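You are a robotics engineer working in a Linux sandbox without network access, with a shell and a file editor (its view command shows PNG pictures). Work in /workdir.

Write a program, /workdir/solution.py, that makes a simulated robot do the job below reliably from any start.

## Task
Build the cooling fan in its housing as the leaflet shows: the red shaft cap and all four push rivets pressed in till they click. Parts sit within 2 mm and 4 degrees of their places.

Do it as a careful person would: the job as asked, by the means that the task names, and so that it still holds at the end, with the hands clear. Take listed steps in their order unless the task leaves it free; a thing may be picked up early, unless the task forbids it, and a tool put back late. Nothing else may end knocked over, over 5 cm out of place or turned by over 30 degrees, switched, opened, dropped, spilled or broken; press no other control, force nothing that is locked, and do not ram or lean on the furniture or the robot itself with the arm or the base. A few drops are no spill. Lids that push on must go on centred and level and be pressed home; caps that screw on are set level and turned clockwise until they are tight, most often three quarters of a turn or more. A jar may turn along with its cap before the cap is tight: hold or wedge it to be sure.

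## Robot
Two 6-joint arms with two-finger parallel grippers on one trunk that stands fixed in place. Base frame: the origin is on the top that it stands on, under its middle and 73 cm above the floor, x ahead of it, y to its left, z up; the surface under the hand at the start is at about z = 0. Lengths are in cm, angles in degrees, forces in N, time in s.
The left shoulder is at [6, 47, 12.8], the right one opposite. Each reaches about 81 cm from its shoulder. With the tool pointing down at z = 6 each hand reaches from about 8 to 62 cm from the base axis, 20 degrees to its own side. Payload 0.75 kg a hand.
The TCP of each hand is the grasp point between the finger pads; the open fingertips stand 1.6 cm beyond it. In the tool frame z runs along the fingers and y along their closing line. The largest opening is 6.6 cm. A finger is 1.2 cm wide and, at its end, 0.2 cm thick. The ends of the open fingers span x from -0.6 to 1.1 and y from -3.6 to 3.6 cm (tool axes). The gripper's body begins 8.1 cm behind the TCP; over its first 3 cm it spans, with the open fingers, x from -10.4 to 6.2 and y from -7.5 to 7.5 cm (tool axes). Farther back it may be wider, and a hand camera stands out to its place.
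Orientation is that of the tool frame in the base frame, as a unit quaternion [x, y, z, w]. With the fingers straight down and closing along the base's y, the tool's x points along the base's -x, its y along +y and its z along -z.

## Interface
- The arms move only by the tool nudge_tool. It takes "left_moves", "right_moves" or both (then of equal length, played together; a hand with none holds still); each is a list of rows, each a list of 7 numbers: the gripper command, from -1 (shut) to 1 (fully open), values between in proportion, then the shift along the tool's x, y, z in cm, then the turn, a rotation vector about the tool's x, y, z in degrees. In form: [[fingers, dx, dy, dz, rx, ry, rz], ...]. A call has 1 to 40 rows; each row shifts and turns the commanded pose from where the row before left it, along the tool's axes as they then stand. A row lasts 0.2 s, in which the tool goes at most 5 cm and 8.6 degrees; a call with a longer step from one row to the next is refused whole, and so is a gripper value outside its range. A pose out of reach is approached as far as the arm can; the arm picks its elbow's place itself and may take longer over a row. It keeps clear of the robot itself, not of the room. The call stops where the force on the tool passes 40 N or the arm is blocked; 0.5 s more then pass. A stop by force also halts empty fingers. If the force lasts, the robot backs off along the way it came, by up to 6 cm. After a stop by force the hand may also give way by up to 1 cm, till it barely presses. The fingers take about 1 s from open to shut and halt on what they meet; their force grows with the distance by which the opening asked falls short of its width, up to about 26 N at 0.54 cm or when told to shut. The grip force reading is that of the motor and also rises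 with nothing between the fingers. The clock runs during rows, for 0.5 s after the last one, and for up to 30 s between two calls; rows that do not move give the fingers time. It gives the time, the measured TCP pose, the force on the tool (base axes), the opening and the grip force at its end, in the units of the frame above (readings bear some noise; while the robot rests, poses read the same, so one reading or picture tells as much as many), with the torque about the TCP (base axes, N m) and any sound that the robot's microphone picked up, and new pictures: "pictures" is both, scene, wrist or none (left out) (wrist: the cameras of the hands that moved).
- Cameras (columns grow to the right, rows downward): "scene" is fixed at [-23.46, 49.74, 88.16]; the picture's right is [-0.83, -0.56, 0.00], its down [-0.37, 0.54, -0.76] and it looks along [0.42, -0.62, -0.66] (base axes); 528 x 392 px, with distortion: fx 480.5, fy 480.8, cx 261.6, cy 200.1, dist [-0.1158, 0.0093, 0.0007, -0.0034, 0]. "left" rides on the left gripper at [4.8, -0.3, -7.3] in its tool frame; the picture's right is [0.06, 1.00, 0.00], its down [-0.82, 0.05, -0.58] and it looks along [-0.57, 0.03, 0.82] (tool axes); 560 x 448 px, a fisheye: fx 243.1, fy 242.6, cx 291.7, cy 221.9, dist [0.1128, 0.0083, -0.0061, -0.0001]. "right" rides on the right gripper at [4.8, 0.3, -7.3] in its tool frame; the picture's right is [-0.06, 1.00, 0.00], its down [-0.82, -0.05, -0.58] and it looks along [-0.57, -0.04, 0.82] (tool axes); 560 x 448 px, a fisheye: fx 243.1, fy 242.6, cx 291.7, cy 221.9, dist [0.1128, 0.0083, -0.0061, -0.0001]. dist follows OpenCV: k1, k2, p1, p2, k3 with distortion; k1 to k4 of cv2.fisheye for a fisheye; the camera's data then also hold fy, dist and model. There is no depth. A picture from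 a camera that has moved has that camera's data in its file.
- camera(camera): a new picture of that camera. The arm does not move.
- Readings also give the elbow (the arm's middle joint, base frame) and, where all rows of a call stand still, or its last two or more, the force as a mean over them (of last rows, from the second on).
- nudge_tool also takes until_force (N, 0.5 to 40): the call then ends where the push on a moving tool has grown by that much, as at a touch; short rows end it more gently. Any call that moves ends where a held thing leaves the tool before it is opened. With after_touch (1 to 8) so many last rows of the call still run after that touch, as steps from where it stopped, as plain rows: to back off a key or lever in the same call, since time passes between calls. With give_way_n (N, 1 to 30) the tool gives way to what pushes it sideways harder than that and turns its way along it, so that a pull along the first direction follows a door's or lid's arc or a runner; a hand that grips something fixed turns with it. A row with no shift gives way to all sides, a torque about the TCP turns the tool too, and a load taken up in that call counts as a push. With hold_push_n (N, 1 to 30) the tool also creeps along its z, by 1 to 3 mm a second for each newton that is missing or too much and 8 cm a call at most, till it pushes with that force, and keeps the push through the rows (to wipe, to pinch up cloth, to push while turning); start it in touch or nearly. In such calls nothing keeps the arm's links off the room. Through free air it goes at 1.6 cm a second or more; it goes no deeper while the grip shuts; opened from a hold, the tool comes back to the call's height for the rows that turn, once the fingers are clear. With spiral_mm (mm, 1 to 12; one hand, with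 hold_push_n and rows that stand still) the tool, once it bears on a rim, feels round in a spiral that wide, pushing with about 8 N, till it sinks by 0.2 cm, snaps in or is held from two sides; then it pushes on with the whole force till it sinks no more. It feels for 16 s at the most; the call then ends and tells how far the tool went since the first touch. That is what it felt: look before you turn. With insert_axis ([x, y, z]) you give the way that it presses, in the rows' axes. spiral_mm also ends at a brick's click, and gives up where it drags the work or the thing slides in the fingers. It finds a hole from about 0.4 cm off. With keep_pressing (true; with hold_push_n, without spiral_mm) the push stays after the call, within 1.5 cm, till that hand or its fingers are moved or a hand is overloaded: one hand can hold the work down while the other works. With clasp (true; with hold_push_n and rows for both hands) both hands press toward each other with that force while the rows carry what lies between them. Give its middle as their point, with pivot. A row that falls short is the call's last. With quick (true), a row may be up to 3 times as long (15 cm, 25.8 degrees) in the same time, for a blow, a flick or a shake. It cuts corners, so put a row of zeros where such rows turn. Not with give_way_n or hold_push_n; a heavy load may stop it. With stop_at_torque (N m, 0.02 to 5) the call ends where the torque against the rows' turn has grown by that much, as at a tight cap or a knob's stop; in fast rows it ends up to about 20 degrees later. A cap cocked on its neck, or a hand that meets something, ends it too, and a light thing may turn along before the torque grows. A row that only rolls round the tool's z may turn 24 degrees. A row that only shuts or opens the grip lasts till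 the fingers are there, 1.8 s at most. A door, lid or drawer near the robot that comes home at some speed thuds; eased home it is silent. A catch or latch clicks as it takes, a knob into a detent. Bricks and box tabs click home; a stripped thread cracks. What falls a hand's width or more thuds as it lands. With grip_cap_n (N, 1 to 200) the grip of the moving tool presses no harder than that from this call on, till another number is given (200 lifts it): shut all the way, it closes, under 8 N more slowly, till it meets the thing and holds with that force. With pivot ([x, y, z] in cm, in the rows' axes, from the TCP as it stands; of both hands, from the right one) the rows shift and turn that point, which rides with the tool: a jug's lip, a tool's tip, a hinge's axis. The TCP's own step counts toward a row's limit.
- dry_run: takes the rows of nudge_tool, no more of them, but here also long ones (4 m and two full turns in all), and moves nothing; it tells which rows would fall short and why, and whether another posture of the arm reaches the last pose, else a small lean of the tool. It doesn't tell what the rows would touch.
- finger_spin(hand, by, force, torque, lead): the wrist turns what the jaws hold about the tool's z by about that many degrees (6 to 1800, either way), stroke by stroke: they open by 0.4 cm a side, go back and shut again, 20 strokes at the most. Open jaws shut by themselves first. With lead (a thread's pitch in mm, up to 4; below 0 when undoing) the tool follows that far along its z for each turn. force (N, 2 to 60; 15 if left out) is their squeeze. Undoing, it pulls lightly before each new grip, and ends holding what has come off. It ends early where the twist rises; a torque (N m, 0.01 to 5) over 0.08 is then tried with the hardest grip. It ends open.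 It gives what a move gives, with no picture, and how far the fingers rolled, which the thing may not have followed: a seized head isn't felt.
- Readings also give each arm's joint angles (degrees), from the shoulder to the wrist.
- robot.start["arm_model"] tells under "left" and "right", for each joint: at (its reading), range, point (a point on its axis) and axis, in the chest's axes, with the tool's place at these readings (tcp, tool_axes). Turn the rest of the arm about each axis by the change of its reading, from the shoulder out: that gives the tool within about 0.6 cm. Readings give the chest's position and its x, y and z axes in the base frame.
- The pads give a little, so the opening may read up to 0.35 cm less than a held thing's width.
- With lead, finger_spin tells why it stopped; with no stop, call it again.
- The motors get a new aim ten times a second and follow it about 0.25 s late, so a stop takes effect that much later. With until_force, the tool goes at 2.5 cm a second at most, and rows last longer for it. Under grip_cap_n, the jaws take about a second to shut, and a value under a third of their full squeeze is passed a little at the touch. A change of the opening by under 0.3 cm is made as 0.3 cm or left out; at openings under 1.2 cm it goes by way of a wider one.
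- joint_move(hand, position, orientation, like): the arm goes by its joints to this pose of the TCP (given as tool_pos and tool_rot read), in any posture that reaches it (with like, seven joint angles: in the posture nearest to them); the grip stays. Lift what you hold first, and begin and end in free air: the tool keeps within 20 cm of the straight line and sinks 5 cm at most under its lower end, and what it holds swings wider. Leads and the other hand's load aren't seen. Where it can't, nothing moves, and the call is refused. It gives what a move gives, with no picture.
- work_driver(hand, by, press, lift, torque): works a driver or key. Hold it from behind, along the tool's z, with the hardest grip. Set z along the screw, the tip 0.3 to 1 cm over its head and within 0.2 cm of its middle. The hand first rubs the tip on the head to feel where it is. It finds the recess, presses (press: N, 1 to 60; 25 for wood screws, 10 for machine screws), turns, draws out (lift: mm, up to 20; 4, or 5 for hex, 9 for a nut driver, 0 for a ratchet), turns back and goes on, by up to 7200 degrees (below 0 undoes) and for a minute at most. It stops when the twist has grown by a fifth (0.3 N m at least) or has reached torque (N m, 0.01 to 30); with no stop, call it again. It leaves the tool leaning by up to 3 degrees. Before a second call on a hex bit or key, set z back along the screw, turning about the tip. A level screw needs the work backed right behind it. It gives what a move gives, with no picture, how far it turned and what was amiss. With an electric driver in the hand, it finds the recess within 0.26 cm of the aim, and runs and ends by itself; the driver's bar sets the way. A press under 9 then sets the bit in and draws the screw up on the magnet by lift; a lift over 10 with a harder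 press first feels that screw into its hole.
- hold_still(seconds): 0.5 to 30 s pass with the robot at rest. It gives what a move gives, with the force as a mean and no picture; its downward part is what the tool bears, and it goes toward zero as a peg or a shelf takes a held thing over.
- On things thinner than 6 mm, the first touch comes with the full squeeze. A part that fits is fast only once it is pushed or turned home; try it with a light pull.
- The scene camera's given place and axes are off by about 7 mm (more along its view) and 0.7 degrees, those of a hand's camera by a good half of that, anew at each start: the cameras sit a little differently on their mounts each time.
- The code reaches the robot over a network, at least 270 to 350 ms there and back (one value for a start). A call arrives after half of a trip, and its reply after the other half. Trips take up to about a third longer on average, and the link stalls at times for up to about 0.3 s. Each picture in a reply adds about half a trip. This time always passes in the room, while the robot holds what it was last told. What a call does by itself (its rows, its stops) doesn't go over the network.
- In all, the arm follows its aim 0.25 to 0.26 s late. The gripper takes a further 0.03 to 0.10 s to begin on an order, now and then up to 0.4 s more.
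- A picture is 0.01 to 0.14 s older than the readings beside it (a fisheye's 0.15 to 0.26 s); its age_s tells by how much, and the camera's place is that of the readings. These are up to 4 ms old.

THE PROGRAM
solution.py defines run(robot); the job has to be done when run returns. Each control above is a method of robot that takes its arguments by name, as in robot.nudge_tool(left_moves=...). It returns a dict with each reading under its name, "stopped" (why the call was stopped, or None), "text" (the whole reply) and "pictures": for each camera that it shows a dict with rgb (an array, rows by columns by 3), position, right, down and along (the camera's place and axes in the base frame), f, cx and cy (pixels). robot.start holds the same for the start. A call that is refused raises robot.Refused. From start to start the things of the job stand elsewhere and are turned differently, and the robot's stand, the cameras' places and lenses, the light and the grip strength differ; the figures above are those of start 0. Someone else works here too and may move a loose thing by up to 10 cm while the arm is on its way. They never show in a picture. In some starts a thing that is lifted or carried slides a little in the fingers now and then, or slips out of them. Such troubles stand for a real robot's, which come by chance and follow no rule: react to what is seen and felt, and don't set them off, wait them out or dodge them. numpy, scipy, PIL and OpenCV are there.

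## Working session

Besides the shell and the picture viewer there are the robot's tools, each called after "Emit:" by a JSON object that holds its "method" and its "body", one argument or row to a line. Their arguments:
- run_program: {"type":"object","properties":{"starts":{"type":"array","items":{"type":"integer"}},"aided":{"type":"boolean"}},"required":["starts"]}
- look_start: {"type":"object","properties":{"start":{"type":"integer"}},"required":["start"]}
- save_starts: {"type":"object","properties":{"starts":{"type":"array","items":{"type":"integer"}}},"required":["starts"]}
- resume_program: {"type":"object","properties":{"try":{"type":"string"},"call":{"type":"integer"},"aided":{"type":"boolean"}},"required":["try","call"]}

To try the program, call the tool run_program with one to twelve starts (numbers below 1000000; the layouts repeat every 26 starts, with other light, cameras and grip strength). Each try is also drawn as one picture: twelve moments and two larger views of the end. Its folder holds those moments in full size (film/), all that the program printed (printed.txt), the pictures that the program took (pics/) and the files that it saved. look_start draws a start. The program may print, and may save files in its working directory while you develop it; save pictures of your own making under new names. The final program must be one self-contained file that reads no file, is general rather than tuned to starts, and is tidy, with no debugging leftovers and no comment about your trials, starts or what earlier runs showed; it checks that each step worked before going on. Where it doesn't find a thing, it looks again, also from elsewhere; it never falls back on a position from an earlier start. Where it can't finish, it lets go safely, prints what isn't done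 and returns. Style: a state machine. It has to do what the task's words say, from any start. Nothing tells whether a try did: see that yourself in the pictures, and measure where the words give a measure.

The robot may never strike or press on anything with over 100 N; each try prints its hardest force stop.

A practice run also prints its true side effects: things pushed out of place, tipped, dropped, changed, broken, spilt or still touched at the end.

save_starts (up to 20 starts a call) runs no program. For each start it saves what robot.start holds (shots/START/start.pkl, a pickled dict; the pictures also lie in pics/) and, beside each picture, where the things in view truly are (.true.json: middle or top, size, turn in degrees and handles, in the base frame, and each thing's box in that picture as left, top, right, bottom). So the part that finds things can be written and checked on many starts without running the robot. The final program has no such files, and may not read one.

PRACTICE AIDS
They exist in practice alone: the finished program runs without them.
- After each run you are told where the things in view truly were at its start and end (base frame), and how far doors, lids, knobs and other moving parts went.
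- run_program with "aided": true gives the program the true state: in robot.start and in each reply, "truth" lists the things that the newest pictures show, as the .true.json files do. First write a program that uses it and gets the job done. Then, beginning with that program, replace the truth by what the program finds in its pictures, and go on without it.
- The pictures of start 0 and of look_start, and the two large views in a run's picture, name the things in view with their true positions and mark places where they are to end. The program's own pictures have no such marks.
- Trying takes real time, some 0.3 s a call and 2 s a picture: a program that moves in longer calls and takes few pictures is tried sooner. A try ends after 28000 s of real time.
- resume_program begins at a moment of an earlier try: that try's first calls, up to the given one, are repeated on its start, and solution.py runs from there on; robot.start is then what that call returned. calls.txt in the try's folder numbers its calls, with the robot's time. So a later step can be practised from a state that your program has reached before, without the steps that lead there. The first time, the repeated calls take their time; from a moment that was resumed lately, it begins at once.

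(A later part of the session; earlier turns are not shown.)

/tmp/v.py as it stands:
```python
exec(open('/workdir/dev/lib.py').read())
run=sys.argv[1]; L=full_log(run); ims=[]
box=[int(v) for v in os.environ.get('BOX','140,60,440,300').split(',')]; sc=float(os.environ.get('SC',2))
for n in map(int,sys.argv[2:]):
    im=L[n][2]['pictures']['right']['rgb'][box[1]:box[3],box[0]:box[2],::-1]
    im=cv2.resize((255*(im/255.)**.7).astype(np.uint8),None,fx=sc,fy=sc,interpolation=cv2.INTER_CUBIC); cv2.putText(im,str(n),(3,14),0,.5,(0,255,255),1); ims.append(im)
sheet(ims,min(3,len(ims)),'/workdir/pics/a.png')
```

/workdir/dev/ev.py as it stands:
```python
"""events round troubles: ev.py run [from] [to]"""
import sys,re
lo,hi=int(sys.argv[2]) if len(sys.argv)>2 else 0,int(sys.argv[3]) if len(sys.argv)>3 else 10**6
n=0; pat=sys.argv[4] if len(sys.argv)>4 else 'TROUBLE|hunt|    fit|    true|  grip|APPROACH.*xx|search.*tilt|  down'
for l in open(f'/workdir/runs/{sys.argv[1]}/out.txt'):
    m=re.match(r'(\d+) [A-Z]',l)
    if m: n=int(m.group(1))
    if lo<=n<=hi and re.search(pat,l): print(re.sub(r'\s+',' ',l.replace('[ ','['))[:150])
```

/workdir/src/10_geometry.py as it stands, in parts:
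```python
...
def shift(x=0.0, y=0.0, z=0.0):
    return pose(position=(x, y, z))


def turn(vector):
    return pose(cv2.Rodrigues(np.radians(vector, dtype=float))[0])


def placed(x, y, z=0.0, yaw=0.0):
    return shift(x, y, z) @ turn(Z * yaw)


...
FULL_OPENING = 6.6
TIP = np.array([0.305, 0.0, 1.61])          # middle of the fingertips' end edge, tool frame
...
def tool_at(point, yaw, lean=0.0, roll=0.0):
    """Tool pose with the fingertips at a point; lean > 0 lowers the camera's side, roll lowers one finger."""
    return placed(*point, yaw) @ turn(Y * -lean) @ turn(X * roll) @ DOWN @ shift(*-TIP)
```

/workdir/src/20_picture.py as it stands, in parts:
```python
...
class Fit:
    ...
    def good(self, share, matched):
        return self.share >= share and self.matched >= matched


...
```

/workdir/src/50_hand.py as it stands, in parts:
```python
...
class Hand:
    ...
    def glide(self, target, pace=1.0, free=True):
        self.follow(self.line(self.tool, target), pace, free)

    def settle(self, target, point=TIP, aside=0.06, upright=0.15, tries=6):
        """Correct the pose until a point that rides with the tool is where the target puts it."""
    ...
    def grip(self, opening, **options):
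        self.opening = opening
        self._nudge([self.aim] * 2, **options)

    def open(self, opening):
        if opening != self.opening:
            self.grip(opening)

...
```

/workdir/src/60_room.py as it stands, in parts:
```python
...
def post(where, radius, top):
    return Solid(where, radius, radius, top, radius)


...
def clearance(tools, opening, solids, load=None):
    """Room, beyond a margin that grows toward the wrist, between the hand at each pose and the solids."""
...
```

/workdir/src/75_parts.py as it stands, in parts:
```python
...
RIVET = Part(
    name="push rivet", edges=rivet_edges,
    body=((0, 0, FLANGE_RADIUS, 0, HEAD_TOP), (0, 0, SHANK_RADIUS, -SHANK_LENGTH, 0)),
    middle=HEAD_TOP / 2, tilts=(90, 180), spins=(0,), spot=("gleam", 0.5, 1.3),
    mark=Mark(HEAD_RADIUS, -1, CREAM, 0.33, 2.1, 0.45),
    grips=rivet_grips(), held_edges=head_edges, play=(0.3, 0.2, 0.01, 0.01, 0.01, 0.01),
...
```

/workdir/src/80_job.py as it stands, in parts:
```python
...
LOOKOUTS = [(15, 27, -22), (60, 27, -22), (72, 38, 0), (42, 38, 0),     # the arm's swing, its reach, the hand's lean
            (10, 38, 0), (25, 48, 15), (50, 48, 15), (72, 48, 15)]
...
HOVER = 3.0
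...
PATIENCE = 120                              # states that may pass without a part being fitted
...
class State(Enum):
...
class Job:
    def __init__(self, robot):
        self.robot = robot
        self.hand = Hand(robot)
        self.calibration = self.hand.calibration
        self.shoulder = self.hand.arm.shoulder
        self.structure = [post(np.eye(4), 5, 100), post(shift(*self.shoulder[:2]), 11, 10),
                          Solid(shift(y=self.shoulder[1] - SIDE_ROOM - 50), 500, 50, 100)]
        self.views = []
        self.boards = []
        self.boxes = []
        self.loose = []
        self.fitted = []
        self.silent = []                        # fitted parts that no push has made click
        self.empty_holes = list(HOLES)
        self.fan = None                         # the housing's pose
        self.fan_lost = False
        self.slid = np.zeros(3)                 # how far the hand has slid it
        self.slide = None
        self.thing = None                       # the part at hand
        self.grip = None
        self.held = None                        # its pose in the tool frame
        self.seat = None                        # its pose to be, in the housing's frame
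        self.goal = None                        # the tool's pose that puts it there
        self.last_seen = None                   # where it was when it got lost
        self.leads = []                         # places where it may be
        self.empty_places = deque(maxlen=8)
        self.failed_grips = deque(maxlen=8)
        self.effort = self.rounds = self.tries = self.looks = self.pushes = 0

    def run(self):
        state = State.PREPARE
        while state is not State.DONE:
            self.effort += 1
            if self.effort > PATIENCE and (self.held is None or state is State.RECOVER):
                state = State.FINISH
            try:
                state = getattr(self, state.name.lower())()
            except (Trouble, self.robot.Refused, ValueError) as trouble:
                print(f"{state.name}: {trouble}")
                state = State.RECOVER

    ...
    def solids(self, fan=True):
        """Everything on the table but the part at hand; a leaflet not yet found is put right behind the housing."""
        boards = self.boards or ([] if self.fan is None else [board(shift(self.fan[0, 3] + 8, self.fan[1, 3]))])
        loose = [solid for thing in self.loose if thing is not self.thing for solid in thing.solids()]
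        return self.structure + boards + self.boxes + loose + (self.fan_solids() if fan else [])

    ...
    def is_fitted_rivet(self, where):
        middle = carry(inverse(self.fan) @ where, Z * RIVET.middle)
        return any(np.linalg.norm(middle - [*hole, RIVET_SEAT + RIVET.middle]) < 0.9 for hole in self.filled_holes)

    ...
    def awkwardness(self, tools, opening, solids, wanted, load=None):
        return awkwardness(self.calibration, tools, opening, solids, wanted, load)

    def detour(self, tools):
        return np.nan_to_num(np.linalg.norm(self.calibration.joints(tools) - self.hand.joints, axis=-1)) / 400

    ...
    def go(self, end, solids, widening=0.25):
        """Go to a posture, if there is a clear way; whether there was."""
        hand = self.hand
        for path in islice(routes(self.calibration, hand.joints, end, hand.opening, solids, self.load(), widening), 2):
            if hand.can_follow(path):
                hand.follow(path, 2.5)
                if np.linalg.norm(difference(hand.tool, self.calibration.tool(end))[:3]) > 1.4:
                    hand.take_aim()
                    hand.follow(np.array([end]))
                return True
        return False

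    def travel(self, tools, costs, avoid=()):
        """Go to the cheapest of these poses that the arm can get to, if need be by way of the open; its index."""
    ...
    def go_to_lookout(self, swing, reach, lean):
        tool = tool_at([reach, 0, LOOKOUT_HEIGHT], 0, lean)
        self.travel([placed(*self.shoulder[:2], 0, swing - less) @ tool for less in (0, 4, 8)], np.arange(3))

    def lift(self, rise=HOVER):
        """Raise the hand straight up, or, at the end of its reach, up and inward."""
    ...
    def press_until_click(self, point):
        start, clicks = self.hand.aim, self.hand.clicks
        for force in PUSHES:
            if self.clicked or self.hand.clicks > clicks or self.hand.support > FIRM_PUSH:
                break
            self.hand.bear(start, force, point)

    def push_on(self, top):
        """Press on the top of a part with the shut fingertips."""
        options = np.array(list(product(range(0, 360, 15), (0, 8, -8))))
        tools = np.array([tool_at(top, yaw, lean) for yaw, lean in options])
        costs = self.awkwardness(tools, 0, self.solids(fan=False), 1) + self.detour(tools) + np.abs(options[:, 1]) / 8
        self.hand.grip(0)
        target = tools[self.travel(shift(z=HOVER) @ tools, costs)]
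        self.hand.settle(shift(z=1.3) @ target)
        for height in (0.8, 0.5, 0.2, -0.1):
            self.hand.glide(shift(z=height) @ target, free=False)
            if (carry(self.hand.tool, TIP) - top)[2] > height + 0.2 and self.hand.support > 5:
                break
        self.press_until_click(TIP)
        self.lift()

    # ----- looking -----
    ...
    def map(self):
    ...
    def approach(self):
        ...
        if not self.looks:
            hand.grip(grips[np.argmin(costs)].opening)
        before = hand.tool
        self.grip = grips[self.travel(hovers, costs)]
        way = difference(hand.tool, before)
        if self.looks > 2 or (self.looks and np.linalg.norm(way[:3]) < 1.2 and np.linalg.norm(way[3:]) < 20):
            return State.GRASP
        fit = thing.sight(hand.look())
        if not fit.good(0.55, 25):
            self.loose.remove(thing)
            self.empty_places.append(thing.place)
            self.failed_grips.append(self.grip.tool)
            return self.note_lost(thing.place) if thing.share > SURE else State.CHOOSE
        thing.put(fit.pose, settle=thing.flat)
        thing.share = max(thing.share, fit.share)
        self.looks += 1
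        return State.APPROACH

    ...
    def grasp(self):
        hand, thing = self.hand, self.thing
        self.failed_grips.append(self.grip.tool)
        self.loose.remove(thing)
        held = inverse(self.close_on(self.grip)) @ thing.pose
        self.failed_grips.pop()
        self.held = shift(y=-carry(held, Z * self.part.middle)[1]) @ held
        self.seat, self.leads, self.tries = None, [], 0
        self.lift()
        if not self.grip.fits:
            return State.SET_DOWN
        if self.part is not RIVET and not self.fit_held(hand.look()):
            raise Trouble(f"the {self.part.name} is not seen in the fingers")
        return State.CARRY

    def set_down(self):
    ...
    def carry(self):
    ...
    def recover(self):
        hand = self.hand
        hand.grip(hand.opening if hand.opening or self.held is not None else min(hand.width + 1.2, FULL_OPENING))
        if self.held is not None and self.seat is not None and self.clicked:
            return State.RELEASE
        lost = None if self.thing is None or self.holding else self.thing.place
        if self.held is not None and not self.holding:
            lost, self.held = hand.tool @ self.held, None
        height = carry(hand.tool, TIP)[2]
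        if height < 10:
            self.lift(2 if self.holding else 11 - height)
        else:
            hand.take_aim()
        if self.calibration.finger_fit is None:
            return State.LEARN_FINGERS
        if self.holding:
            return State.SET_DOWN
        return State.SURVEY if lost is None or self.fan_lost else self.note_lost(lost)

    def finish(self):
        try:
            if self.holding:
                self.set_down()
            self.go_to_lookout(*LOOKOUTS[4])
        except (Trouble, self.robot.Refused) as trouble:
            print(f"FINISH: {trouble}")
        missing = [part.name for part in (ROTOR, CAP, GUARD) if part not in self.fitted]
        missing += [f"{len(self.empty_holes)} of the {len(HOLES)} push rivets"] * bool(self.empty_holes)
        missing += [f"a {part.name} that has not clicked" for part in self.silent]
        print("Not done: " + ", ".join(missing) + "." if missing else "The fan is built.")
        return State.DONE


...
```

```bash
cd /workdir && python dev/ev.py 025_start15 150 400 '.' | grep -v "^ T fan rotor\|^ T shaft\|^ settled\|dry_run\|^ go\|APPROACH\|CHOOSE\|^ search.*flat" | cut -c1-130 | head -150
```

```text
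153 CHECK shaft cap t=294 
 fit_fan 154 128 0.96 [-0.03 -0.04 0.01 0.01 0.03 -0.08] 
 search 154 cap_edges 42 0.95 at [35.72 -3.97 3.51] d [-0.01 0.01 -0.05 0.04 0.91 -0. ] 
160 GRASP finger guard t=306 
 grip 167 3.18 27.8 
 held 170 ['128 0.69'] [0.02 0.02 -0.04 0.29 0.64 -0.18] w 3.18 
 T finger guard 30.0 -36.5 4.4 -90.0 0 [3.0, 5.9] 
170 CARRY finger guard t=320 
 T finger guard 34.3 -1.1 8.6 -51.0 1 [7.2, 10.1] 
172 ALIGN finger guard t=325 
 held 173 ['141 0.76'] [0. -0. -0. -0.14 -0.24 0.02] w 3.18 
 fit_fan 173 33 0.94 [0. -0.01 0. -0. 0.02 0.05] 
 held 180 ['156 0.84'] [-0. 0. 0.01 0.07 0.05 0.03] w 3.18 
 fit_fan 180 19 1.00 [-0.01 -0.01 0.01 0. 0. -0.03] 
 T finger guard 36.1 -4.6 6.1 -51.0 1 [4.7, 7.6] 
181 INSERT finger guard t=338 
 lower 182 0.90 [0.02 -0.01 0.99] [-4.6, -7.5, -1.6] 
 lower 183 0.60 [0.02 -0.05 0.6 ] [1.6, 1.3, 2.0] 
 lower 184 0.30 [-0.04 -0.11 0.28] [2.0, 1.7, 1.6] 
 lower 185 0.00 [0.07 0.12 0.21] [-1.4, -1.9, 0.5] 
 lower 186 -0.30 [-0.01 0.09 0.06] [3.5, 6.4, 8.8] 
 T finger guard 36.1 -4.5 5.0 -51.0 1 [3.5, 6.5] 
186 RELEASE finger guard t=344 
 opened 187 [0.03 -0.02 0.01] [-0.16 -0.03 0.01] [-1.8, -1.6, -0.3] 
 aimed 188 [-0.11 -0.17 0.01] [-0.38 0.25 0.01] [-3.7, -4.9, -1.5] 
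 aimed 190 [0.05 0.01 0.04] [0.1 -0.06 -0. ] [3.4, 4.0, 0.6] 
190 CHECK finger guard t=351 
 fit_fan 191 46 0.75 [0.02 -0. 0.01 0.02 0.04 0.28] 
 search 191 guard_edges 204 0.91 at [35.91 -3.91 3.57] d [0.16 0.09 0.08 0.56 -1.56 -0.6 ] 
191 SEEK finger guard t=352 
 fan True (array([35.89, -3.91]), 41) 
 hunt 215 lead [-0.15 -0.09] cpu 66 
 fit 1360 0.90 [-0.07 -0.02 6.28] tilt 1 
 true [0.2 0.1 5. ] 1 
 search 219 guard_edges 209 0.92 at [35.91 -3.88 3.56] tilt 1 d [0.03 0.02 -0.02] 
221 GRASP finger guard t=457 
 grip 227 3.18 27.9 
 held 230 ['144 0.79'] [-0.09 0.02 0. 0.15 -0.14 -0.11] w 3.18 
 T finger guard 36.1 -4.3 8.0 -51.0 2 [6.4, 9.5] 
230 CARRY finger guard t=470 
 T finger guard 33.7 -1.6 8.8 -50.0 0 [7.4, 10.2] 
232 ALIGN finger guard t=472 
 held 233 ['138 0.76'] [0. -0. -0.01 -0. -0.09 -0.01] w 3.18 
 fit_fan 233 45 1.00 [-0.15 -0.06 0.02 0.01 -0. -0.44] 
 held 238 ['161 0.88'] [0. -0. 0.01 -0.04 0.13 0.01] w 3.18 
 fit_fan 238 22 0.92 [0.02 0.03 0.02 0. 0. -0.03] 
239 INSERT finger guard t=482 
 lower 240 0.90 [-0.16 -0. 0.85] [-1.0, -1.2, 0.7] 
 lower 241 0.60 [-0.09 0. 0.63] [5.6, 9.4, 0.1] 
 lower 242 0.30 [-0.1 0.08 0.37] [0.5, 1.4, 2.3] 
 lower 243 0.00 [-0.1 0.06 0.16] [-1.5, -0.3, 2.0] 
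 lower 244 -0.30 [-0.08 0.09 0.05] [-0.6, 0.5, 7.2] 
244 RELEASE finger guard t=489 
 opened 245 [0.02 -0.04 -0. ] [-0.15 -0.05 0. ] [-2.3, -2.9, -0.9] 
 aimed 246 [-0.06 0.03 0.01] [-0.05 0.15 0.01] [-0.3, -0.2, 0.1] 
 aimed 248 [-0.06 0.09 0.05] [0.25 0.01 -0.01] [1.8, 3.2, -0.2] 
248 CHECK finger guard t=496 
 fit_fan 249 47 0.73 [0.04 0. -0.03 -0. 0.02 0.01] 
 search 249 guard_edges 196 0.91 at [35.78 -3.92 3.4 ] d [-0.03 0.02 -0.05 -0.59 -0.38 -0.01] 
255 GRASP push rivet t=506 
 grip 260 1.22 28.0 
 T push rivet 24.6 -5.1 3.6 36.0 69 [2.5, 4.7] 
262 SET_DOWN push rivet t=516 
 lower 265 0.40 [-0.12 -0.05 0.4 ] [1.1, 1.3, 1.7] 
 lower 266 0.10 [-0.09 -0.02 0.16] [-1.1, -1.6, 7.4] 
 lower 267 -0.10 [-0.06 0. 0.15] [-2.0, -2.4, 10.0] 
 T push rivet 32.1 -17.6 0.7 0.0 90 [-0.1, 1.4] 
276 GRASP push rivet t=540 
 grip 283 1.18 27.9 
 T push rivet 32.2 -17.5 3.9 -2.0 90 [3.1, 4.6] 
285 CARRY push rivet t=552 
 T push rivet 37.1 2.6 7.2 171.0 2 [6.1, 8.3] 
287 ALIGN push rivet t=560 
 held 288 ['38 0.79'] [0.03 0.05 0.02 0. -0. 0. ] w 1.18 
 fit_fan 288 119 0.86 [-0.09 0.09 -0.04 -0.03 -0.07 -0.15] 
 held 295 ['34 0.74'] [0. -0.02 0. 0. 0. 0. ] w 1.18 
 fit_fan 295 118 0.83 [-0.02 -0.02 -0.06 -0.06 -0.08 0.01] 
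 T push rivet 36.8 3.1 5.2 171.0 2 [4.2, 6.3] 
296 INSERT push rivet t=572 
 lower 297 1.10 [0.08 0.07 1.32] [2.5, 9.9, 0.9] 
 lower 298 0.80 [0.18 0.09 1.25] [1.0, 3.8, 8.2] 
 lower 299 1.90 [-0.05 0.03 1.6 ] [0.1, -0.1, -2.7] 
 T push rivet 36.7 3.0 5.4 170.0 4 [4.3, 6.5] 
299 ALIGN push rivet t=576 
 held 300 ['32 0.67'] [0.01 -0.02 0.01 -0. 0. -0. ] w 1.15 
 fit_fan 300 118 0.81 [0.05 0.03 -0.05 -0.08 -0.11 -0.03] 
 held 305 ['34 0.71'] [0. 0. 0. -0. 0. -0.] w 1.15 
 fit_fan 305 116 0.80 [-0.02 -0.01 -0.05 -0.11 -0.06 0.03] 
311 INSERT push rivet t=592 
 lower 312 1.10 [-0.04 -0.1 1.02] [-0.5, -3.4, 1.4] 
 lower 313 0.80 [0.05 -0.05 1.03] [1.1, 3.0, 2.0] 
 lower 314 0.50 [0.05 -0.03 0.78] [0.8, 1.1, 3.6] 
 lower 315 0.20 [0.06 -0.06 0.72] [-1.1, -0.5, 5.0] 
 T push rivet 36.8 3.0 4.5 171.0 4 [3.4, 5.6] 
315 PRESS push rivet t=597 
 bear 3 [-0.06 -0.15 0.21] [0.5, -1.5, 7.8] 
 bear 6 [-0.08 -0.14 0.06] [3.2, 5.8, 11.6] 
 bear 9 [-0.11 -0.13 0.04] [4.5, 4.7, 14.4] 
 bear 12 [-0.2 -0.13 0.03] [4.8, -0.2, 16.8] 
 bear 15 [-0.24 -0.13 0.03] [7.3, 4.9, 22.7] 
 bear 19 [-0.29 -0.13 -0.01] [6.3, -0.8, 26.4] 
 T push rivet 36.7 2.8 4.1 166.0 4 [3.0, 5.2] 
321 RELEASE push rivet t=608 
 opened 322 [-0.35 -0.1 0. ] [-0.4 0.41 -0.2 ] [5.8, 3.2, 31.0] 
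 aimed 323 [-0.01 0.06 0.08] [-0.04 -0.11 0.12] [0.4, 3.2, 0.7] 
 aimed 325 [0. 0.02 0.04] [0.11 -0.01 0.03] [1.7, 4.0, 0.0] 
 opened 326 [-0. 0.02 0. ] [-0. 0. 0.] [2.1, 4.3, 0.5] 
 T fan housing 35.8 -4.7 2.1 -49.0 0 [0.0, 4.2] 
 T finger guard 35.8 -4.7 4.9 -49.0 0 [3.5, 6.2] 
 T push rivet 36.3 2.7 4.1 163.0 0 [3.0, 5.1] 
326 CHECK push rivet t=616 
 fit_fan 327 135 0.75 [-0.22 -0.22 -0.03 -0.09 -0.06 1.19] 
 search 327 head_edges 34 0.71 at [36.02 3.4 4.34] d [0.02 0.06 0.32 -0.01 -0.04 0. ] 
327 PUSH_HOME push rivet t=617 
 grip 328 0.0 21.8 
 bear 3 [35.9 3.29 5.19] [-2.9, -2.6, 0.6] 
 bear 6 [35.9 3.29 5.19] [3.1, 5.2, 5.5] 
 bear 9 [35.85 3.2 5.14] [-1.3, -2.7, 5.6] 
 bear 12 [35.84 3.17 5.12] [2.3, 3.8, 9.1] 
 bear 15 [35.83 3.18 5.1 ] [3.6, 5.2, 13.8] 
 bear 19 [35.79 3.14 5.06] [3.0, 5.1, 14.2] 
 bear 23 [35.78 3.14 5.04] [-0.4, -1.6, 17.0] 
 bear 27 [35.77 3.14 5.03] [-1.2, -0.4, 19.8] 
 bear 31 [35.77 3.14 5.03] [-2.7, -3.5, 22.1] 
 bear 35 [35.78 3.12 5.02] [6.1, 8.9, 32.4] 
 T push rivet 36.3 2.6 4.1 159.0 0 [3.0, 5.1] 
350 SEEK push rivet t=658 
 fan True (array([35.59, -4.21]), 42) 
 hunt 374 lead [0.42 7.55] cpu 21 
 fit 254 0.90 [0.36 7.5 5.05] tilt 1 
 fit 174 0.43 [6.16 0.97 4.06] tilt 78 
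 fit 119 0.42 [6.22 -1.6 4.13] tilt 32 
 true [0.42 7.4 4.1 ] 0 
374 PUSH_HOME push rivet t=721 
 grip 375 0.0 21.7 
 bear 3 [35.99 3.26 5.18] [3.1, 4.1, 2.2] 
 bear 6 [35.92 3.21 5.17] [3.4, 6.6, 3.9] 
 bear 9 [35.79 3.12 5.12] [1.3, -1.4, 5.5] 
 bear 12 [35.78 3.09 5.09] [1.0, -0.6, 7.8] 
 bear 15 [35.74 3.04 5.06] [4.5, 4.8, 12.9] 
 bear 19 [35.71 3.01 5.03] [2.5, 1.6, 12.8] 
 bear 23 [35.71 3. 5.03] [3.6, 3.2, 16.5] 
 bear 27 [35.72 3. 5.03] [2.3, -0.6, 18.8] 
 bear 31 [35.7 2.97 5.02] [1.7, -2.5, 21.9] 
 bear 35 [35.7 2.98 5.01] [8.7, 10.0, 29.5] 
395 SEEK push rivet t=780 
 fan True (array([35.56, -4.21]), 42) 
 hunt 417 lead [0.47 7.41] cpu 14 
 fit 251 0.92 [0.41 7.51 5. ] tilt 2 
 fit 113 0.44 [6.17 -1.48 4.72] tilt 31 
```

```bash
cd /workdir && python dev/ev.py 025_start15 400 470 '.' | grep -v "^ T fan rotor\|^ T shaft\|^ settled\|dry_run\|APPROACH\|CHOOSE\|^ search.*flat" | cut -c1-130 | head -24;  python dev/ev.py 025_start15 327 374 ' go'; python dev/ev.py 025_start15 374 380 ' go';  BOX=180,130,400,300 SC=2.2 python /tmp/v.py 025_start15 295 305 327; python dev/ev.py 025_start6 0 500 'PUSH_HOME|bear|CHECK push|PRESS push' | grep -B12 -A8 PUSH_HOME | head -30
```

```text
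417 PUSH_HOME push rivet t=820 
 grip 418 0.0 19.9 
 go 420 [57. 46. 45. 2. 83. 147.] cost 1.44/1.44 miss [-0.03 0.2 0. ] 
 bear 3 [36.05 3.22 5.14] [1.2, 3.5, 10.4] 
 bear 6 [36.07 3.15 5.09] [-4.1, -5.5, 10.1] 
 HEARD 429 PUSH_HOME snap 
 bear 9 [36.04 3.2 5.04] [-1.9, -2.6, 11.1] heard: snap 
432 CHECK push rivet t=859 
 fit_fan 433 88 0.78 [-0.12 0.08 -0.02 -0.28 -0.03 -0.05] 
 search 433 head_edges 42 0.88 at [35.91 3.32 4.32] d [0.03 0.02 0.33 0.02 0.03 -0. ] 
 go 436 [56. 3. 124. -2. 54. 64.] cost 0.37/0.37 miss [0.12 0.12 -0.12] 
 go 439 [57. 2. 124. -2. 54. 65.] cost 0.06/0.06 miss [0.15 0.14 -0.02] 
439 GRASP push rivet t=871 
 grip 445 1.18 28.4 
 T push rivet 24.3 -21.2 4.1 40.0 84 [3.3, 5.0] 
447 SET_DOWN push rivet t=882 
 go 449 [34. 10. 116. -2. 55. 40.] cost 0.38/0.38 miss [-0.03 -0.01 0.03] 
 lower 450 0.40 [-0.06 -0.01 0.48] [1.0, 0.5, 3.1] 
 lower 451 0.10 [-0.1 -0.05 0.18] [0.0, 1.9, 1.9] 
 lower 452 -0.10 [-0.13 -0.05 -0.01] [-5.4, -3.5, 3.6] 
 T push rivet 36.2 -27.7 0.7 80.0 90 [-0.1, 1.4] 
 go 458 [34. 9. 115. -2. 57. 40.] cost 0.02/0.02 miss [0.08 -0.02 0.04] 
 go 461 [61. 10. 140. -87. 51. 142.] cost 0.00/0.00 miss [-0.05 -0.18 -0.2 ] 
461 GRASP push rivet t=905 
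 go 330 [58. 47. 42. 0. 84. -17.] cost 1.52/1.52 miss [-0.14 -0.08 0.24] 
 go 377 [ 61. 46. 45. -6. 84. -149.] cost 1.49/1.49 miss [0.01 -0.03 -0.08] 
 go 377 [ 61. 46. 45. -6. 84. -149.] cost 1.49/1.49 miss [0.01 -0.03 -0.08] 
 bear 3 [0.1 0.13 0.22] [-3.7, -2.8, 12.0] 
 bear 6 [0.09 0.07 0.08] [-1.0, 2.1, 14.8] heard: snap 
308 CHECK push rivet t=524 
341 PRESS push rivet t=581 
 bear 3 [0. 0.06 0.26] [1.6, 1.1, 12.8] heard: snap 
347 CHECK push rivet t=589 
400 PRESS push rivet t=680 
 bear 3 [-0. -0.02 0.05] [1.3, 1.7, 12.8] 
 bear 6 [0. -0.04 0.03] [-3.6, 0.7, 18.5] 
 bear 9 [0.03 -0.07 0.02] [-0.9, 4.1, 20.5] 
 bear 12 [0.02 -0.06 -0.01] [-3.0, 7.0, 27.2] 
409 CHECK push rivet t=693 
410 PUSH_HOME push rivet t=694 
 bear 3 [33.17 -17.23 5.08] [1.1, 2.3, 9.9] 
 bear 6 [33.16 -17.26 5.08] [-1.0, -0.6, 8.7] 
 bear 9 [33.17 -17.26 5.06] [1.1, 2.8, 13.4] 
 HEARD 425 PUSH_HOME snap 
 bear 12 [33.13 -17.28 4.99] [-1.0, 0.2, 14.5] heard: snap 
428 CHECK push rivet t=722 
```

View /workdir/pics/a.png

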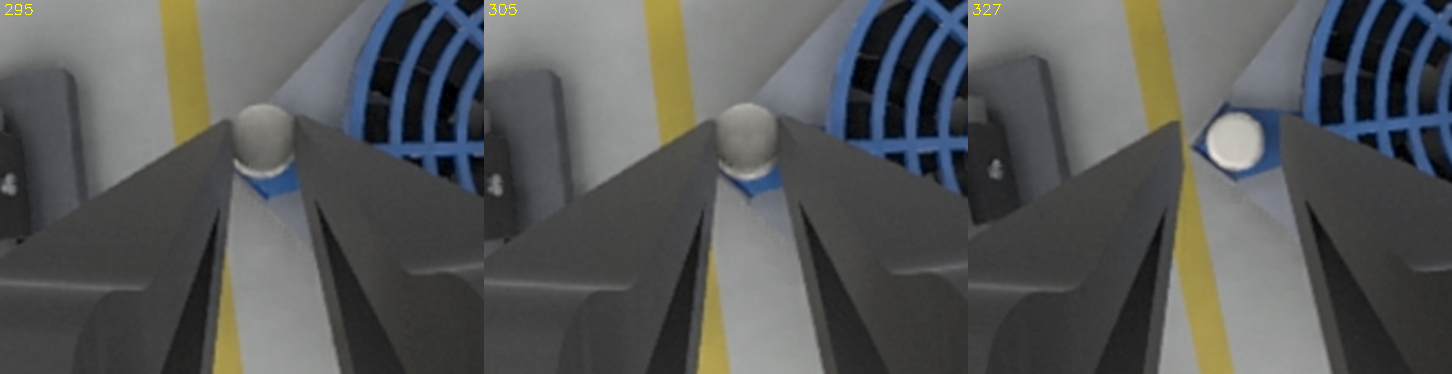

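```bash
cd /workdir && cat > /tmp/presses.py <<'E'
import glob,re,numpy as np
np.set_printoptions(precision=2,suppress=True,linewidth=200)
rows=[]
for d in sorted(glob.glob('/workdir/runs/02[0-9]_*')):
    try: L=open(d+'/out.txt').read().split('\n')
    except: continue
    cur=None; go=None; tilt=None
    for l in L:
        m=re.match(r'(\d+) ([A-Z_]+) (.*?) t=',l)
        if m:
            if cur and cur['b']: rows.append(cur)
            cur=dict(run=d[-11:],n=int(m[1]),st=m[2],part=m[3],b=[],snap=False,go=go,tilt=tilt) if m[2] in('PRESS','PUSH_HOME') else None
        elif l.startswith('  go'):
            go=[float(x) for x in re.findall(r'-?\d+\.?\d*',l.split('[')[1].split(']')[0])]
            if cur: cur['go']=go
        elif l.startswith('   T push rivet'): tilt=int(l.split('[')[0].split()[-1])
        elif cur is not None and l.startswith('  bear') and not l.startswith('  bear 0'):
            v=[float(x) for x in re.findall(r'-?\d+\.?\d*',l.split('heard')[0])][:7]; cur['b'].append(v); cur['snap']|='snap' in l
for st in('PRESS','PUSH_HOME'):
    for part in('shaft cap','push rivet'):
        R=[r for r in rows if r['st']==st and r['part']==part]
        if not R: continue
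        print(st,part,len(R),'fail',sum(not r['snap'] for r in R),'snap force',np.percentile([r['b'][-1][6] for r in R if r['snap']],[0,10,50,90,100]))
for r in rows:
    if (not r['snap'] or r['st']=='PUSH_HOME'):
        b=np.array(r['b']); print(r['run'],r['n'],r['st'][:5],r['part'][-5:],'OK' if r['snap'] else '--','elb %d'%r['go'][2],'tilt',r['tilt'],'Fz',b[[0,-1],6],'Fxy',b[:,4:6].mean(0).round(),'drift',b[-1,1:4]-b[0,1:4])
E
python /tmp/presses.py
```

```text
PRESS shaft cap 45 fail 0 snap force [-6.5   5.64  8.7  12.36 14.2 ]
PRESS push rivet 170 fail 6 snap force [-4.   11.8  14.4  17.07 33.1 ]
PUSH_HOME push rivet 13 fail 4 snap force [11.1  12.3  15.5  19.06 19.3 ]
/020_start0 296 PUSH_ rivet OK elb 40 tilt 0 Fz [ 3.8 14.7] Fxy [1. 1.] drift [ 0.03  0.02 -0.13]
/020_start2 304 PUSH_ rivet OK elb 67 tilt 0 Fz [ 8.  19.3] Fxy [0. 1.] drift [ 0.    0.05 -0.12]
/020_start2 386 PUSH_ rivet OK elb 86 tilt 0 Fz [ 6.3 19. ] Fxy [-0. -1.] drift [-0.01  0.05 -0.11]
/020_start3 353 PUSH_ rivet OK elb 57 tilt 0 Fz [ 4.8 12.6] Fxy [-0. -2.] drift [ 0.05  0.   -0.12]
/020_start5 428 PUSH_ rivet OK elb 63 tilt 0 Fz [ 6.5 17.2] Fxy [-1.  1.] drift [ 0.    0.04 -0.11]
/020_start9 410 PUSH_ rivet -- elb 41 tilt 0 Fz [ 3.6 21. ] Fxy [1. 1.] drift [-0.25 -0.4  -0.19]
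/020_start9 455 PUSH_ rivet -- elb 43 tilt 0 Fz [ 9.1 31. ] Fxy [-2. -1.] drift [-0.03 -0.09 -0.13]
/023_start6 331 PRESS rivet -- elb 76 tilt 1 Fz [ 8.6 32.9] Fxy [6. 4.] drift [-0.42 -0.11 -0.01]
/023_start6 342 PUSH_ rivet OK elb 44 tilt 0 Fz [ 7.1 16.8] Fxy [ 0. -1.] drift [ 0.   -0.03 -0.11]
/023_start6 444 PRESS rivet -- elb 75 tilt 1 Fz [ 9.5 34.5] Fxy [-1.  5.] drift [ 0.09 -0.14 -0.11]
024_start93 452 PRESS rivet -- elb 110 tilt 68 Fz [10.9 27.6] Fxy [ 2. -3.] drift [-0.18 -0.13 -0.26]
024_start96 472 PRESS rivet -- elb 102 tilt 0 Fz [11.  29.7] Fxy [-2.  4.] drift [ 0.04 -0.14 -0.09]
024_start96 480 PUSH_ rivet OK elb 96 tilt 0 Fz [10.1 15.5] Fxy [1. 1.] drift [-0.04 -0.06 -0.09]
025_start15 315 PRESS rivet -- elb 58 tilt 4 Fz [ 7.8 26.4] Fxy [4. 2.] drift [-0.23  0.02 -0.22]
025_start15 327 PUSH_ rivet -- elb 42 tilt 0 Fz [ 0.6 32.4] Fxy [1. 2.] drift [-0.12 -0.17 -0.17]
025_start15 374 PUSH_ rivet -- elb 45 tilt 0 Fz [ 2.2 29.5] Fxy [3. 3.] drift [-0.29 -0.28 -0.17]
025_start15 417 PUSH_ rivet OK elb 45 tilt 0 Fz [10.4 11.1] Fxy [-2. -2.] drift [-0.01 -0.02 -0.1 ]
/025_start6 400 PRESS rivet -- elb 98 tilt 0 Fz [12.8 27.2] Fxy [-2.  3.] drift [ 0.02 -0.04 -0.06]
/025_start6 410 PUSH_ rivet OK elb 99 tilt 0 Fz [ 9.9 14.5] Fxy [0. 1.] drift [-0.04 -0.05 -0.09]
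```

```bash
cd /workdir && cat src/70_plan.py
```

```text
# ---------------------------------------------------------------------------
# Finding things on the table
# ---------------------------------------------------------------------------

CELL = 0.15
PLAN_XS = np.arange(-6, 62, CELL)
PLAN_YS = np.arange(-57, 55, CELL)
REACH = 72.0
BOARD_WIDTH = 42.0
BOARD_HEIGHT = 29.7
BOARD_SLOPE = 63.4
SLAB_TOP = 1.6
PAD_LOAD_TOP = 5.4
SWEEP_RADIUS = 11.0
SWEEP_HEIGHTS = np.arange(0.6, 8.3, 0.35)


@dataclass(frozen=True)
class Mark:
    """The round outline by which a part is picked out, however it lies."""
    radius: float
    sign: int
    channel: int
    clearness: float                    # the least share of it that shows
    height: float                       # the most by which its middle stands over what the part lies on
    tint: float = -1.0                  # the channel's least value in its middle


def overlook(view, points):
    """How well a view shows points: best from near by and straight above."""
    ray = view.camera[:3, 3] - points
    distance = np.linalg.norm(ray, axis=-1)
    return (np.maximum(ray[..., 2], 0) / distance) ** 12 * (25 / distance) ** 4


def best_views(views, point, count):
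    around = point + lattice([-0.9, 0, 0.9], [-0.9, 0, 0.9], [0])
    return sorted(views, key=lambda view: -overlook(view, point) * view.sees(around).mean() ** 8)[:count]


def conceal(views, solids):
    """Mark what the solids hide in the views."""
    for view, solid in product(views, solids):
        corners = solid.corners()
        points = np.linspace(corners[:, None], corners[None], 9).reshape(-1, 3)
        pixels = np.clip(view.project(points), -300, 900).astype(np.float32)
        view.cover(cv2.convexHull(pixels)[:, 0], 1)


def blurred(image, width):
    return cv2.GaussianBlur(image, (0, 0), width / CELL)


def cell_position(row, column):
    return np.array([PLAN_XS[0] + CELL * row, PLAN_YS[0] + CELL * column])


def values_at(image, positions):
    return ndimage.map_coordinates(image, ((positions - cell_position(0, 0)) / CELL).T, order=0, mode="nearest")


class Plan:
    """The table from above, pieced together from views."""

    def __init__(self, views, shoulder, z=0.6):
        self.grid = np.stack(np.broadcast_arrays(PLAN_XS[:, None], PLAN_YS[None, :], z), -1)
        self.in_reach = np.linalg.norm(self.grid[..., :2] - shoulder[:2], axis=-1) < REACH
        total, weight = 0, 0
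        for view in views:
            colour, clear = view.plan(self.grid)
            share = clear * overlook(view, self.grid)
            total, weight = total + colour * share[..., None], weight + share
        self.seen = weight > 1e-7
        colour = np.where(self.seen[..., None], total / np.maximum(weight, 1e-7)[..., None], 1).astype(np.float32)
        red, green, blue = np.moveaxis(colour, -1, 0)
        level = colour.mean(-1)
        self.darkness = -np.log(level + 0.1)
        self.gleam = cv2.morphologyEx(blurred(np.log(colour.min(-1) + 0.1), 0.12), cv2.MORPH_TOPHAT,
                                      cv2.getStructuringElement(cv2.MORPH_ELLIPSE, (int(1.5 / CELL) | 1,) * 2))
        self.blueness = (blue - red) / (level + 0.3)
        self.redness = (red - np.maximum(green, blue)) / (level + 0.3)

    def outside(self, solids, margin):
        """Cells that were seen and lie clear of the solids."""
        clear = self.seen.copy()
        for solid in solids:
            clear &= solid.distance(self.grid) > margin
        return clear

    def spots(self, feature, radius, around, solids, count):
        """Places where a feature, over a disc, most exceeds its values on a circle round it."""
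        soft = blurred(feature, 0.15 * around)
        angles = np.radians(np.arange(0, 360, 30))
        steps = np.round(around / CELL * np.c_[np.cos(angles), np.sin(angles)]).astype(int)
        surround = np.sort([np.roll(soft, step, (0, 1)) for step in steps], axis=0)[-4]
        score = np.where(self.outside(solids, 0.0) & self.in_reach, blurred(feature, radius / 2) - surround, 0)
        peaks = np.argwhere((score == ndimage.maximum_filter(score, int(2 * around / CELL))) & (score > 0.04))
        return [cell_position(*peak) for peak in sorted(peaks, key=lambda peak: -score[tuple(peak)])[:count]]

    def doubt(self, spot):
        """How unlike a bright speck on the bare table a spot looks."""
        inside, around = (ring(radius, 0, 60, 0, centre=spot)[:, :2] for radius in (0.3, 1.75))
        prominence = values_at(self.gleam, inside).mean() - np.percentile(values_at(self.gleam, around), 95)
        shade = np.median(values_at(self.darkness, around))
        return max(0.14 - prominence, 0) + 0.4 * (max(shade - 0.2, 0) + 1 - values_at(self.seen, around).mean())

    def boards(self):
        """The leaflets, by their lower edges: long straight steps from the table up to warm white paper."""
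        paper = blurred(np.clip(-self.blueness, -0.1, 0.1) * 4 - np.clip(self.darkness, -0.5, 0.1), 0.2)
        reach = int(0.45 / CELL)
        step = np.tanh((np.roll(paper, -reach, 0) - np.roll(paper, reach, 0)) / 0.25)
        step *= ndimage.minimum_filter(self.seen, 4 * reach)
        found = []
        for _ in range(2):
            options = []
            for slant in np.tan(np.radians(np.arange(-14, 14.1, 0.5))):
                shear = np.array([[1, 0, 0], [-slant, 1, slant * len(PLAN_YS) / 2]])
                sheared = cv2.warpAffine(step, shear, step.shape[::-1], flags=cv2.INTER_LINEAR | cv2.WARP_INVERSE_MAP)
                score = ndimage.uniform_filter1d(sheared, int(BOARD_WIDTH / CELL), axis=1, mode="constant") - 0.3
                row, column = np.unravel_index(score.argmax(), score.shape)
                options.append((score.max(), *cell_position(shear[1] @ [column, row, 1], column), slant))
            score, x, y, slant = max(options)
            if score < 0:
                break
            found.append(board(placed(x - 0.3, y, 0, np.degrees(np.arctan(slant)))))
            step[:, np.abs(PLAN_YS - y) < BOARD_WIDTH / 2 + 1] = 0
        return found

    def boxes(self, solids):
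        """Solids round the slate-grey racks and pads, and round what may stand on the wide ones."""
        clear = self.outside(solids, 0.8)
        ground = cv2.resize(ndimage.percentile_filter(self.darkness[::10, ::10], 30, size=19), clear.shape[::-1])
        tint = blurred(self.blueness, 0.2)
        slate = clear & (self.darkness > ground + 0.27) & (tint > np.median(tint[clear & self.in_reach]) + 0.027)
        slate = slate.astype(np.uint8)
        for operation, size in ((cv2.MORPH_OPEN, 0.7), (cv2.MORPH_CLOSE, 4.0), (cv2.MORPH_OPEN, 2.2)):
            slate = cv2.morphologyEx(slate, operation, np.ones((int(size / CELL) | 1,) * 2))
        found = []
        for outline in cv2.findContours(slate, cv2.RETR_EXTERNAL, cv2.CHAIN_APPROX_SIMPLE)[0]:
            middle, size, angle = cv2.minAreaRect(outline[..., ::-1].copy())
            where, half = placed(*cell_position(*middle), 0, angle), np.array(size) * CELL / 2
            if half.max() > 2.5:
                found.append(Solid(where, *half - 0.1, SLAB_TOP))
            if half.min() > 3:
                found.append(Solid(where, *half - 1.1, PAD_LOAD_TOP))
        return found


def board(foot):
    """A leaflet that leans back from its lower edge."""
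    return Solid(foot @ turn(Y * -BOARD_SLOPE) @ shift(BOARD_HEIGHT / 2), BOARD_HEIGHT / 2, BOARD_WIDTH / 2, 0)


def search(views, model, guesses, window, spread, reaches=(4, 3, 2, 2)):
    """The best fit near any of the guessed poses."""
    starts = [start for view in views[:3] for start in best_guesses(view, model, guesses, window)]
    stray = 0.01 if len(views) == 1 else 1.5
    return best_fit(fit_pose(views, model, start, spread, reaches, stray=stray) for start in starts)


def in_sight(view, points, screens):
    """Which points neither the fingers nor any of these solids hide."""
    return view.sees(points) & ~np.any([solid.blocks(view.camera[:3, 3], points) for solid in screens], axis=0)


def drop(points, supports):
    """How far points are from the table or from the nearest of these solids."""
    return np.min([points[..., 2], *(solid.distance(points) for solid in supports)], axis=0)


def sweep(views, mark, centre, screens, supports):
    """The points in space near a centre round which the views show a part's mark, the clearest first."""
    steps = np.arange(-SWEEP_RADIUS - mark.radius, SWEEP_RADIUS + mark.radius, CELL)
    grid = np.stack(np.meshgrid(centre[0] + steps, centre[1] + steps, SWEEP_HEIGHTS, indexing="ij"), -1)
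    votes, voters, tint = 0, 0, 0
    for view in views:
        index, clear = view.indices(view.project(grid)), in_sight(view, grid, screens)
        image = view.channels[mark.channel] / ndimage.gaussian_filter(0.3 + 0.7 * view.channels[GREY], 3)
        image = ndimage.gaussian_filter(ndimage.gaussian_filter(image, 1)[index], (0.6, 0.6, 0))
        slope_x, slope_y = np.gradient(image, axis=(0, 1))
        tint += clear * (ndimage.gaussian_filter(view.channels[mark.channel], 2)[index] - mark.tint)
        for x, y, _ in ring(1, 0, 16, 0)[:, POINT].tolist():
            across, along = slope_x * x + slope_y * y, slope_x * y - slope_y * x
            vote = mark.sign * across if mark.sign else np.abs(across) - np.abs(along)
            back = -round(mark.radius * x / CELL), -round(mark.radius * y / CELL)
            votes += np.roll(clear * vote / np.hypot(np.hypot(across, along), 0.04), back, (0, 1))
            voters += np.roll(clear, back, (0, 1))
    score = votes / (voters + 24) * (tint > 0) * (drop(grid, supports) < mark.height)
    best = score.max(2)
    peaks = np.argwhere((best == ndimage.maximum_filter(best, int(1.6 / CELL))) & (best > mark.clearness))
    peaks = sorted(map(tuple, peaks), key=lambda peak: -best[peak])
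    return [grid[peak][score[peak].argmax()] for peak in peaks]
```

```bash
cd /workdir && cat > /tmp/pb.py <<'E'
exec(open('/workdir/dev/lib.py').read())
T='''10 0 11.0 X X X ok ok ok;10 0 12.0 X X ok ok ok ok;10 0 13.5 X ok ok ok ok ok;10 90 11.0 X X X X X X;10 90 12.0 X X X X ok ok;10 90 13.5 X X ok ok ok ok;45 0 11.0 X X X X ok ok;45 0 12.0 X X ok ok ok ok;45 0 13.5 X ok ok ok ok ok;45 90 11.0 X X X X X X;45 90 12.0 X X X X X ok;45 90 13.5 X X ok ok ok ok'''
for rad,top in ((11,10),(10.3,10),(10.3,11),(10.3,12),(10.3,13)):
    S=[post(shift(6,-47),rad,top)]; fo=[];fx=[]
    for l in T.split(';'):
        w=l.split(); sw,yaw,r=map(float,w[:3])
        for lean,res in zip((0,10,20,30,40,50),w[3:]):
            for roll,ln in ([(0,lean),(0,-lean)] if yaw!=90 else [(lean,0),(-lean,0)]):
                t=placed(6,-47,0,sw)@tool_at([r,0,.5],yaw,ln,roll)
                if t[:2,2]@turn(Z*sw)[:2,0]<=1e-6: best=t
            c=clearance(best[None],2.4,S)[0]
            if c>-.25 and res=='X': fo.append((int(sw),int(yaw),r,lean,round(c,1)))
            if c<=-.25 and res=='ok': fx.append((int(sw),int(yaw),r,lean))
    print(rad,top,'false ok',len(fo),fo,'\n   false X',len(fx),fx)
    print('   cap at 15.5',[round(float(max(clearance((placed(6,-47,0,5)@tool_at([15.5,0,.35],0,s*l))[None],2.6,S)[0] for s in (1,-1))),1) for l in (0,8,16,24)])
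E
python /tmp/pb.py | sed 's/np.float64//g'
```

```text
11 10 false ok 1 [(45, 90, 12.0, 40, (-0.2))] 
   false X 5 [(10, 0, 11.0, 30), (10, 0, 11.0, 40), (10, 0, 11.0, 50), (45, 0, 11.0, 40), (45, 0, 11.0, 50)]
   cap at 15.5 [-0.9, -0.2, 1.0, 2.5]
10.3 10 false ok 8 [(10, 0, 11.0, 20, (0.2)), (10, 0, 12.0, 10, (-0.1)), (10, 90, 12.0, 30, (0.4)), (45, 0, 11.0, 20, (0.2)), (45, 0, 11.0, 30, (0.3)), (45, 0, 12.0, 10, (-0.1)), (45, 90, 12.0, 30, (0.4)), (45, 90, 12.0, 40, (0.5))] 
   false X 0 []
   cap at 15.5 [-0.9, 0.1, 1.6, 3.1]
10.3 11 false ok 4 [(10, 90, 12.0, 30, (0.4)), (45, 0, 11.0, 30, (-0.0)), (45, 90, 12.0, 30, (0.4)), (45, 90, 12.0, 40, (0.5))] 
   false X 4 [(10, 0, 12.0, 20), (10, 0, 13.5, 10), (45, 0, 12.0, 20), (45, 0, 13.5, 10)]
   cap at 15.5 [-1.7, -0.3, 1.3, 2.8]
10.3 12 false ok 3 [(10, 90, 12.0, 30, (-0.2)), (45, 90, 12.0, 30, (-0.2)), (45, 90, 12.0, 40, (0.5))] 
   false X 7 [(10, 0, 11.0, 30), (10, 0, 12.0, 20), (10, 0, 13.5, 10), (10, 90, 13.5, 20), (45, 0, 12.0, 20), (45, 0, 13.5, 10), (45, 90, 13.5, 20)]
   cap at 15.5 [-1.7, -0.3, 1.2, 2.8]
10.3 13 false ok 1 [(45, 90, 12.0, 40, (0.5))] 
   false X 7 [(10, 0, 11.0, 30), (10, 0, 12.0, 20), (10, 0, 13.5, 10), (10, 90, 13.5, 20), (45, 0, 12.0, 20), (45, 0, 13.5, 10), (45, 90, 13.5, 20)]
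   cap at 15.5 [-1.7, -0.3, 1.2, 2.8]
```

```bash
cd /workdir && python - <<'E'
def sub(fn,a,b):
    s=open(fn).read(); assert s.count(a)==1,(fn,a,s.count(a)); open(fn,'w').write(s.replace(a,b))
j='src/80_job.py'
sub(j,'post(shift(*self.shoulder[:2]), 11, 10)','post(shift(*self.shoulder[:2]), 10.3, 13)')
sub(j,'''RIVET_SEAT + RIVET.middle]) < 0.9 for''','''RIVET_SEAT + RIVET.middle]) < 1.5 for''')
sub(j,'''        if not fit.good(0.55, 25):
            self.loose.remove(thing)''','''        if not fit.good(0.55, 25) or self.is_fitted_rivet(fit.pose):
            self.loose.remove(thing)''')
sub(j,'''self.tries = self.looks = self.pushes = 0
''','''self.tries = self.looks = self.pushes = self.mishaps = 0
''')
sub(j,'''            if self.effort > PATIENCE and (self.held is None or state is State.RECOVER):
''','''            if self.effort > PATIENCE and self.held is None:
''')
sub(j,'''        self.seat, self.leads, self.tries = None, [], 0
''','''        self.seat, self.leads, self.tries, self.mishaps = None, [], 0, 0
''')
sub(j,'''        hand = self.hand
        hand.grip(hand.opening if hand.opening or self.held is not None else min(hand.width + 1.2, FULL_OPENING))
        if self.held''','''        hand = self.hand
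        self.mishaps += 1
        if self.held is not None and self.mishaps > 2:      # what cannot be put down is let go of
            self.held, self.fan_lost = None, True
        hand.grip(hand.opening if hand.opening or self.held is not None else min(hand.width + 1.2, FULL_OPENING))
        if self.held''')
sub(j,'''            if self.holding:
                self.set_down()
            self.go_to_lookout(*LOOKOUTS[4])''','''            self.go_to_lookout(*LOOKOUTS[4])''')
sub(j,'''        """Press on the top of a part with the shut fingertips."""
        options = np.array(list(product(range(0, 360, 15), (0, 8, -8))))
        tools = np.array([tool_at(top, yaw, lean) for yaw, lean in options])
        costs = self.awkwardness(tools, 0, self.solids(fan=False), 1) + self.detour(tools) + np.abs(options[:, 1]) / 8
        self.hand.grip(0)
        target = tools[self.travel(shift(z=HOVER) @ tools, costs)]
        self.hand.settle(shift(z=1.3) @ target)
        for height in (0.8, 0.5, 0.2, -0.1):
            self.hand.glide(shift(z=height) @ target, free=False)
            if (carry(self.hand.tool, TIP) - top)[2] > height + 0.2 and self.hand.support > 5:
                break
        self.press_until_click(TIP)
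        self.lift()
''','''        """Press on the middle of a part's top with a corner of the shut fingertips."""
        hand, corner = self.hand, TIP + 0.45 * X
        tools = np.array([tool_at(top, yaw, lean) @ shift(*TIP - corner)
                          for yaw, lean in product(range(0, 360, 15), (14, 22))])
        costs = self.awkwardness(tools, 0, self.solids(fan=False), 1) + self.detour(tools)
        hand.grip(0)
        target = tools[self.travel(shift(z=HOVER) @ tools, costs)]
        hand.settle(shift(z=1.3) @ target, corner)
        for height in (0.8, 0.5, 0.2, -0.1, -0.4):
            hand.glide(shift(z=height) @ target, free=False)
            if (carry(hand.tool, corner) - top)[2] > height + 0.2 and hand.support > 5:
                break
        self.press_until_click(corner)
        self.lift()
''')
E
python - <<'E'
exec(open('/workdir/dev/lib.py').read())
t=tool_at([0,0,0],0,20); print(carry(t,TIP+.45*X), carry(t,TIP-.45*X), t[:3,2], t[:3,0])
E
cat > dev/nopress.py <<'E'


def _nopress():
    def press(self): return State.RELEASE
    Job.press = press
_nopress()
E
cat dev/faults.py | head -70; cat build.py
```

```text
[-0.42  0.   -0.15] [0.42 0.   0.15] [ 0.34  0.   -0.94] [-0.94  0.   -0.34]


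_F = dict(armed=None, plan=None, rng=None)
def inject(j, st):
    if _F['rng'] is None:
        rng = _F['rng'] = np.random.default_rng(int(abs(sum(j.robot.start['right_tool_pos']) * 1000)) + FAULT_SEED)
        keys = rng.choice(7, N_DROPS, replace=False, p=np.array(WEIGHTS) / sum(WEIGHTS))
        _F['plan'] = {int(k): str(rng.choice(['CARRY', 'ALIGN', 'INSERT'], p=STATE_P)) for k in keys}
        _F['jump'] = int(rng.integers(7)) if rng.random() < JUMP_P else -1
        say('    plan', _F['plan'], 'jump', _F['jump'])
    rng, key = _F['rng'], len(j.fitted); _F['armed'] = None
    if j.held is None: return
    if st.name == 'CARRY' and key == _F['jump']:
        _F['jump'] = -1; a = rng.uniform(0, 6.28); d = rng.uniform(3, 7)
        j.fan = shift(-abs(d * np.cos(a)), d * np.sin(a)) @ j.fan; say('  !! TROUBLE injected jump', -abs(d * np.cos(a)), d * np.sin(a))
    if _F['plan'].get(key) == st.name:
        del _F['plan'][key]
        _F['armed'] = [rng.integers(0, 3) if st.name == 'INSERT' else 0, rng.uniform(.4, 1) if st.name != 'INSERT' else 1.0]
_send0 = Hand._send
def _send1(h, aims):
    if _F['armed'] is None or len(aims) < 2: return _send0(h, aims)
    if _F['armed'][0]:
        _F['armed'][0] -= 1; return _send0(h, aims)
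    f = _F['armed'][1]; _F['armed'] = None
    aims = h._subdivided(h.aim, aims, 3.6); k = max(int(f * len(aims)), 1); aims = aims[:min(k + 1, 38)]
    rows = h._rows([*aims, aims[-1], aims[-1]])
    for r in rows[max(len(aims) - 2, 0):]: r[0] = min(2 * (h.width + 1.6) / 6.6 - 1, 1)
    h._note(h.robot.nudge_tool(right_moves=rows, pictures='none')); h.aim = aims[-1]
    h.opening = h.width; _send0(h, h.line(h.tool, shift(z=1.5) @ h.tool)); h.opening = 0
    raise Trouble('injected drop')
Hand._send = _send1
FAULT_SEED, N_DROPS, WEIGHTS, STATE_P, JUMP_P = 1, 3, (0.2, 1.5, 0.4, 1.5, 1, 1, 1), (.35, .4, .25), 0.5
PATIENCE = 50
import glob,sys
s=''.join(open(f).read() for f in sorted(glob.glob('/workdir/src/*.py')))
for f in sys.argv[1:]: s+=open(f'/workdir/dev/{f}.py').read()
compile(s,'solution.py','exec'); open('/workdir/solution.py','w').write(s); print(len(s.split('\n')),'lines')
```

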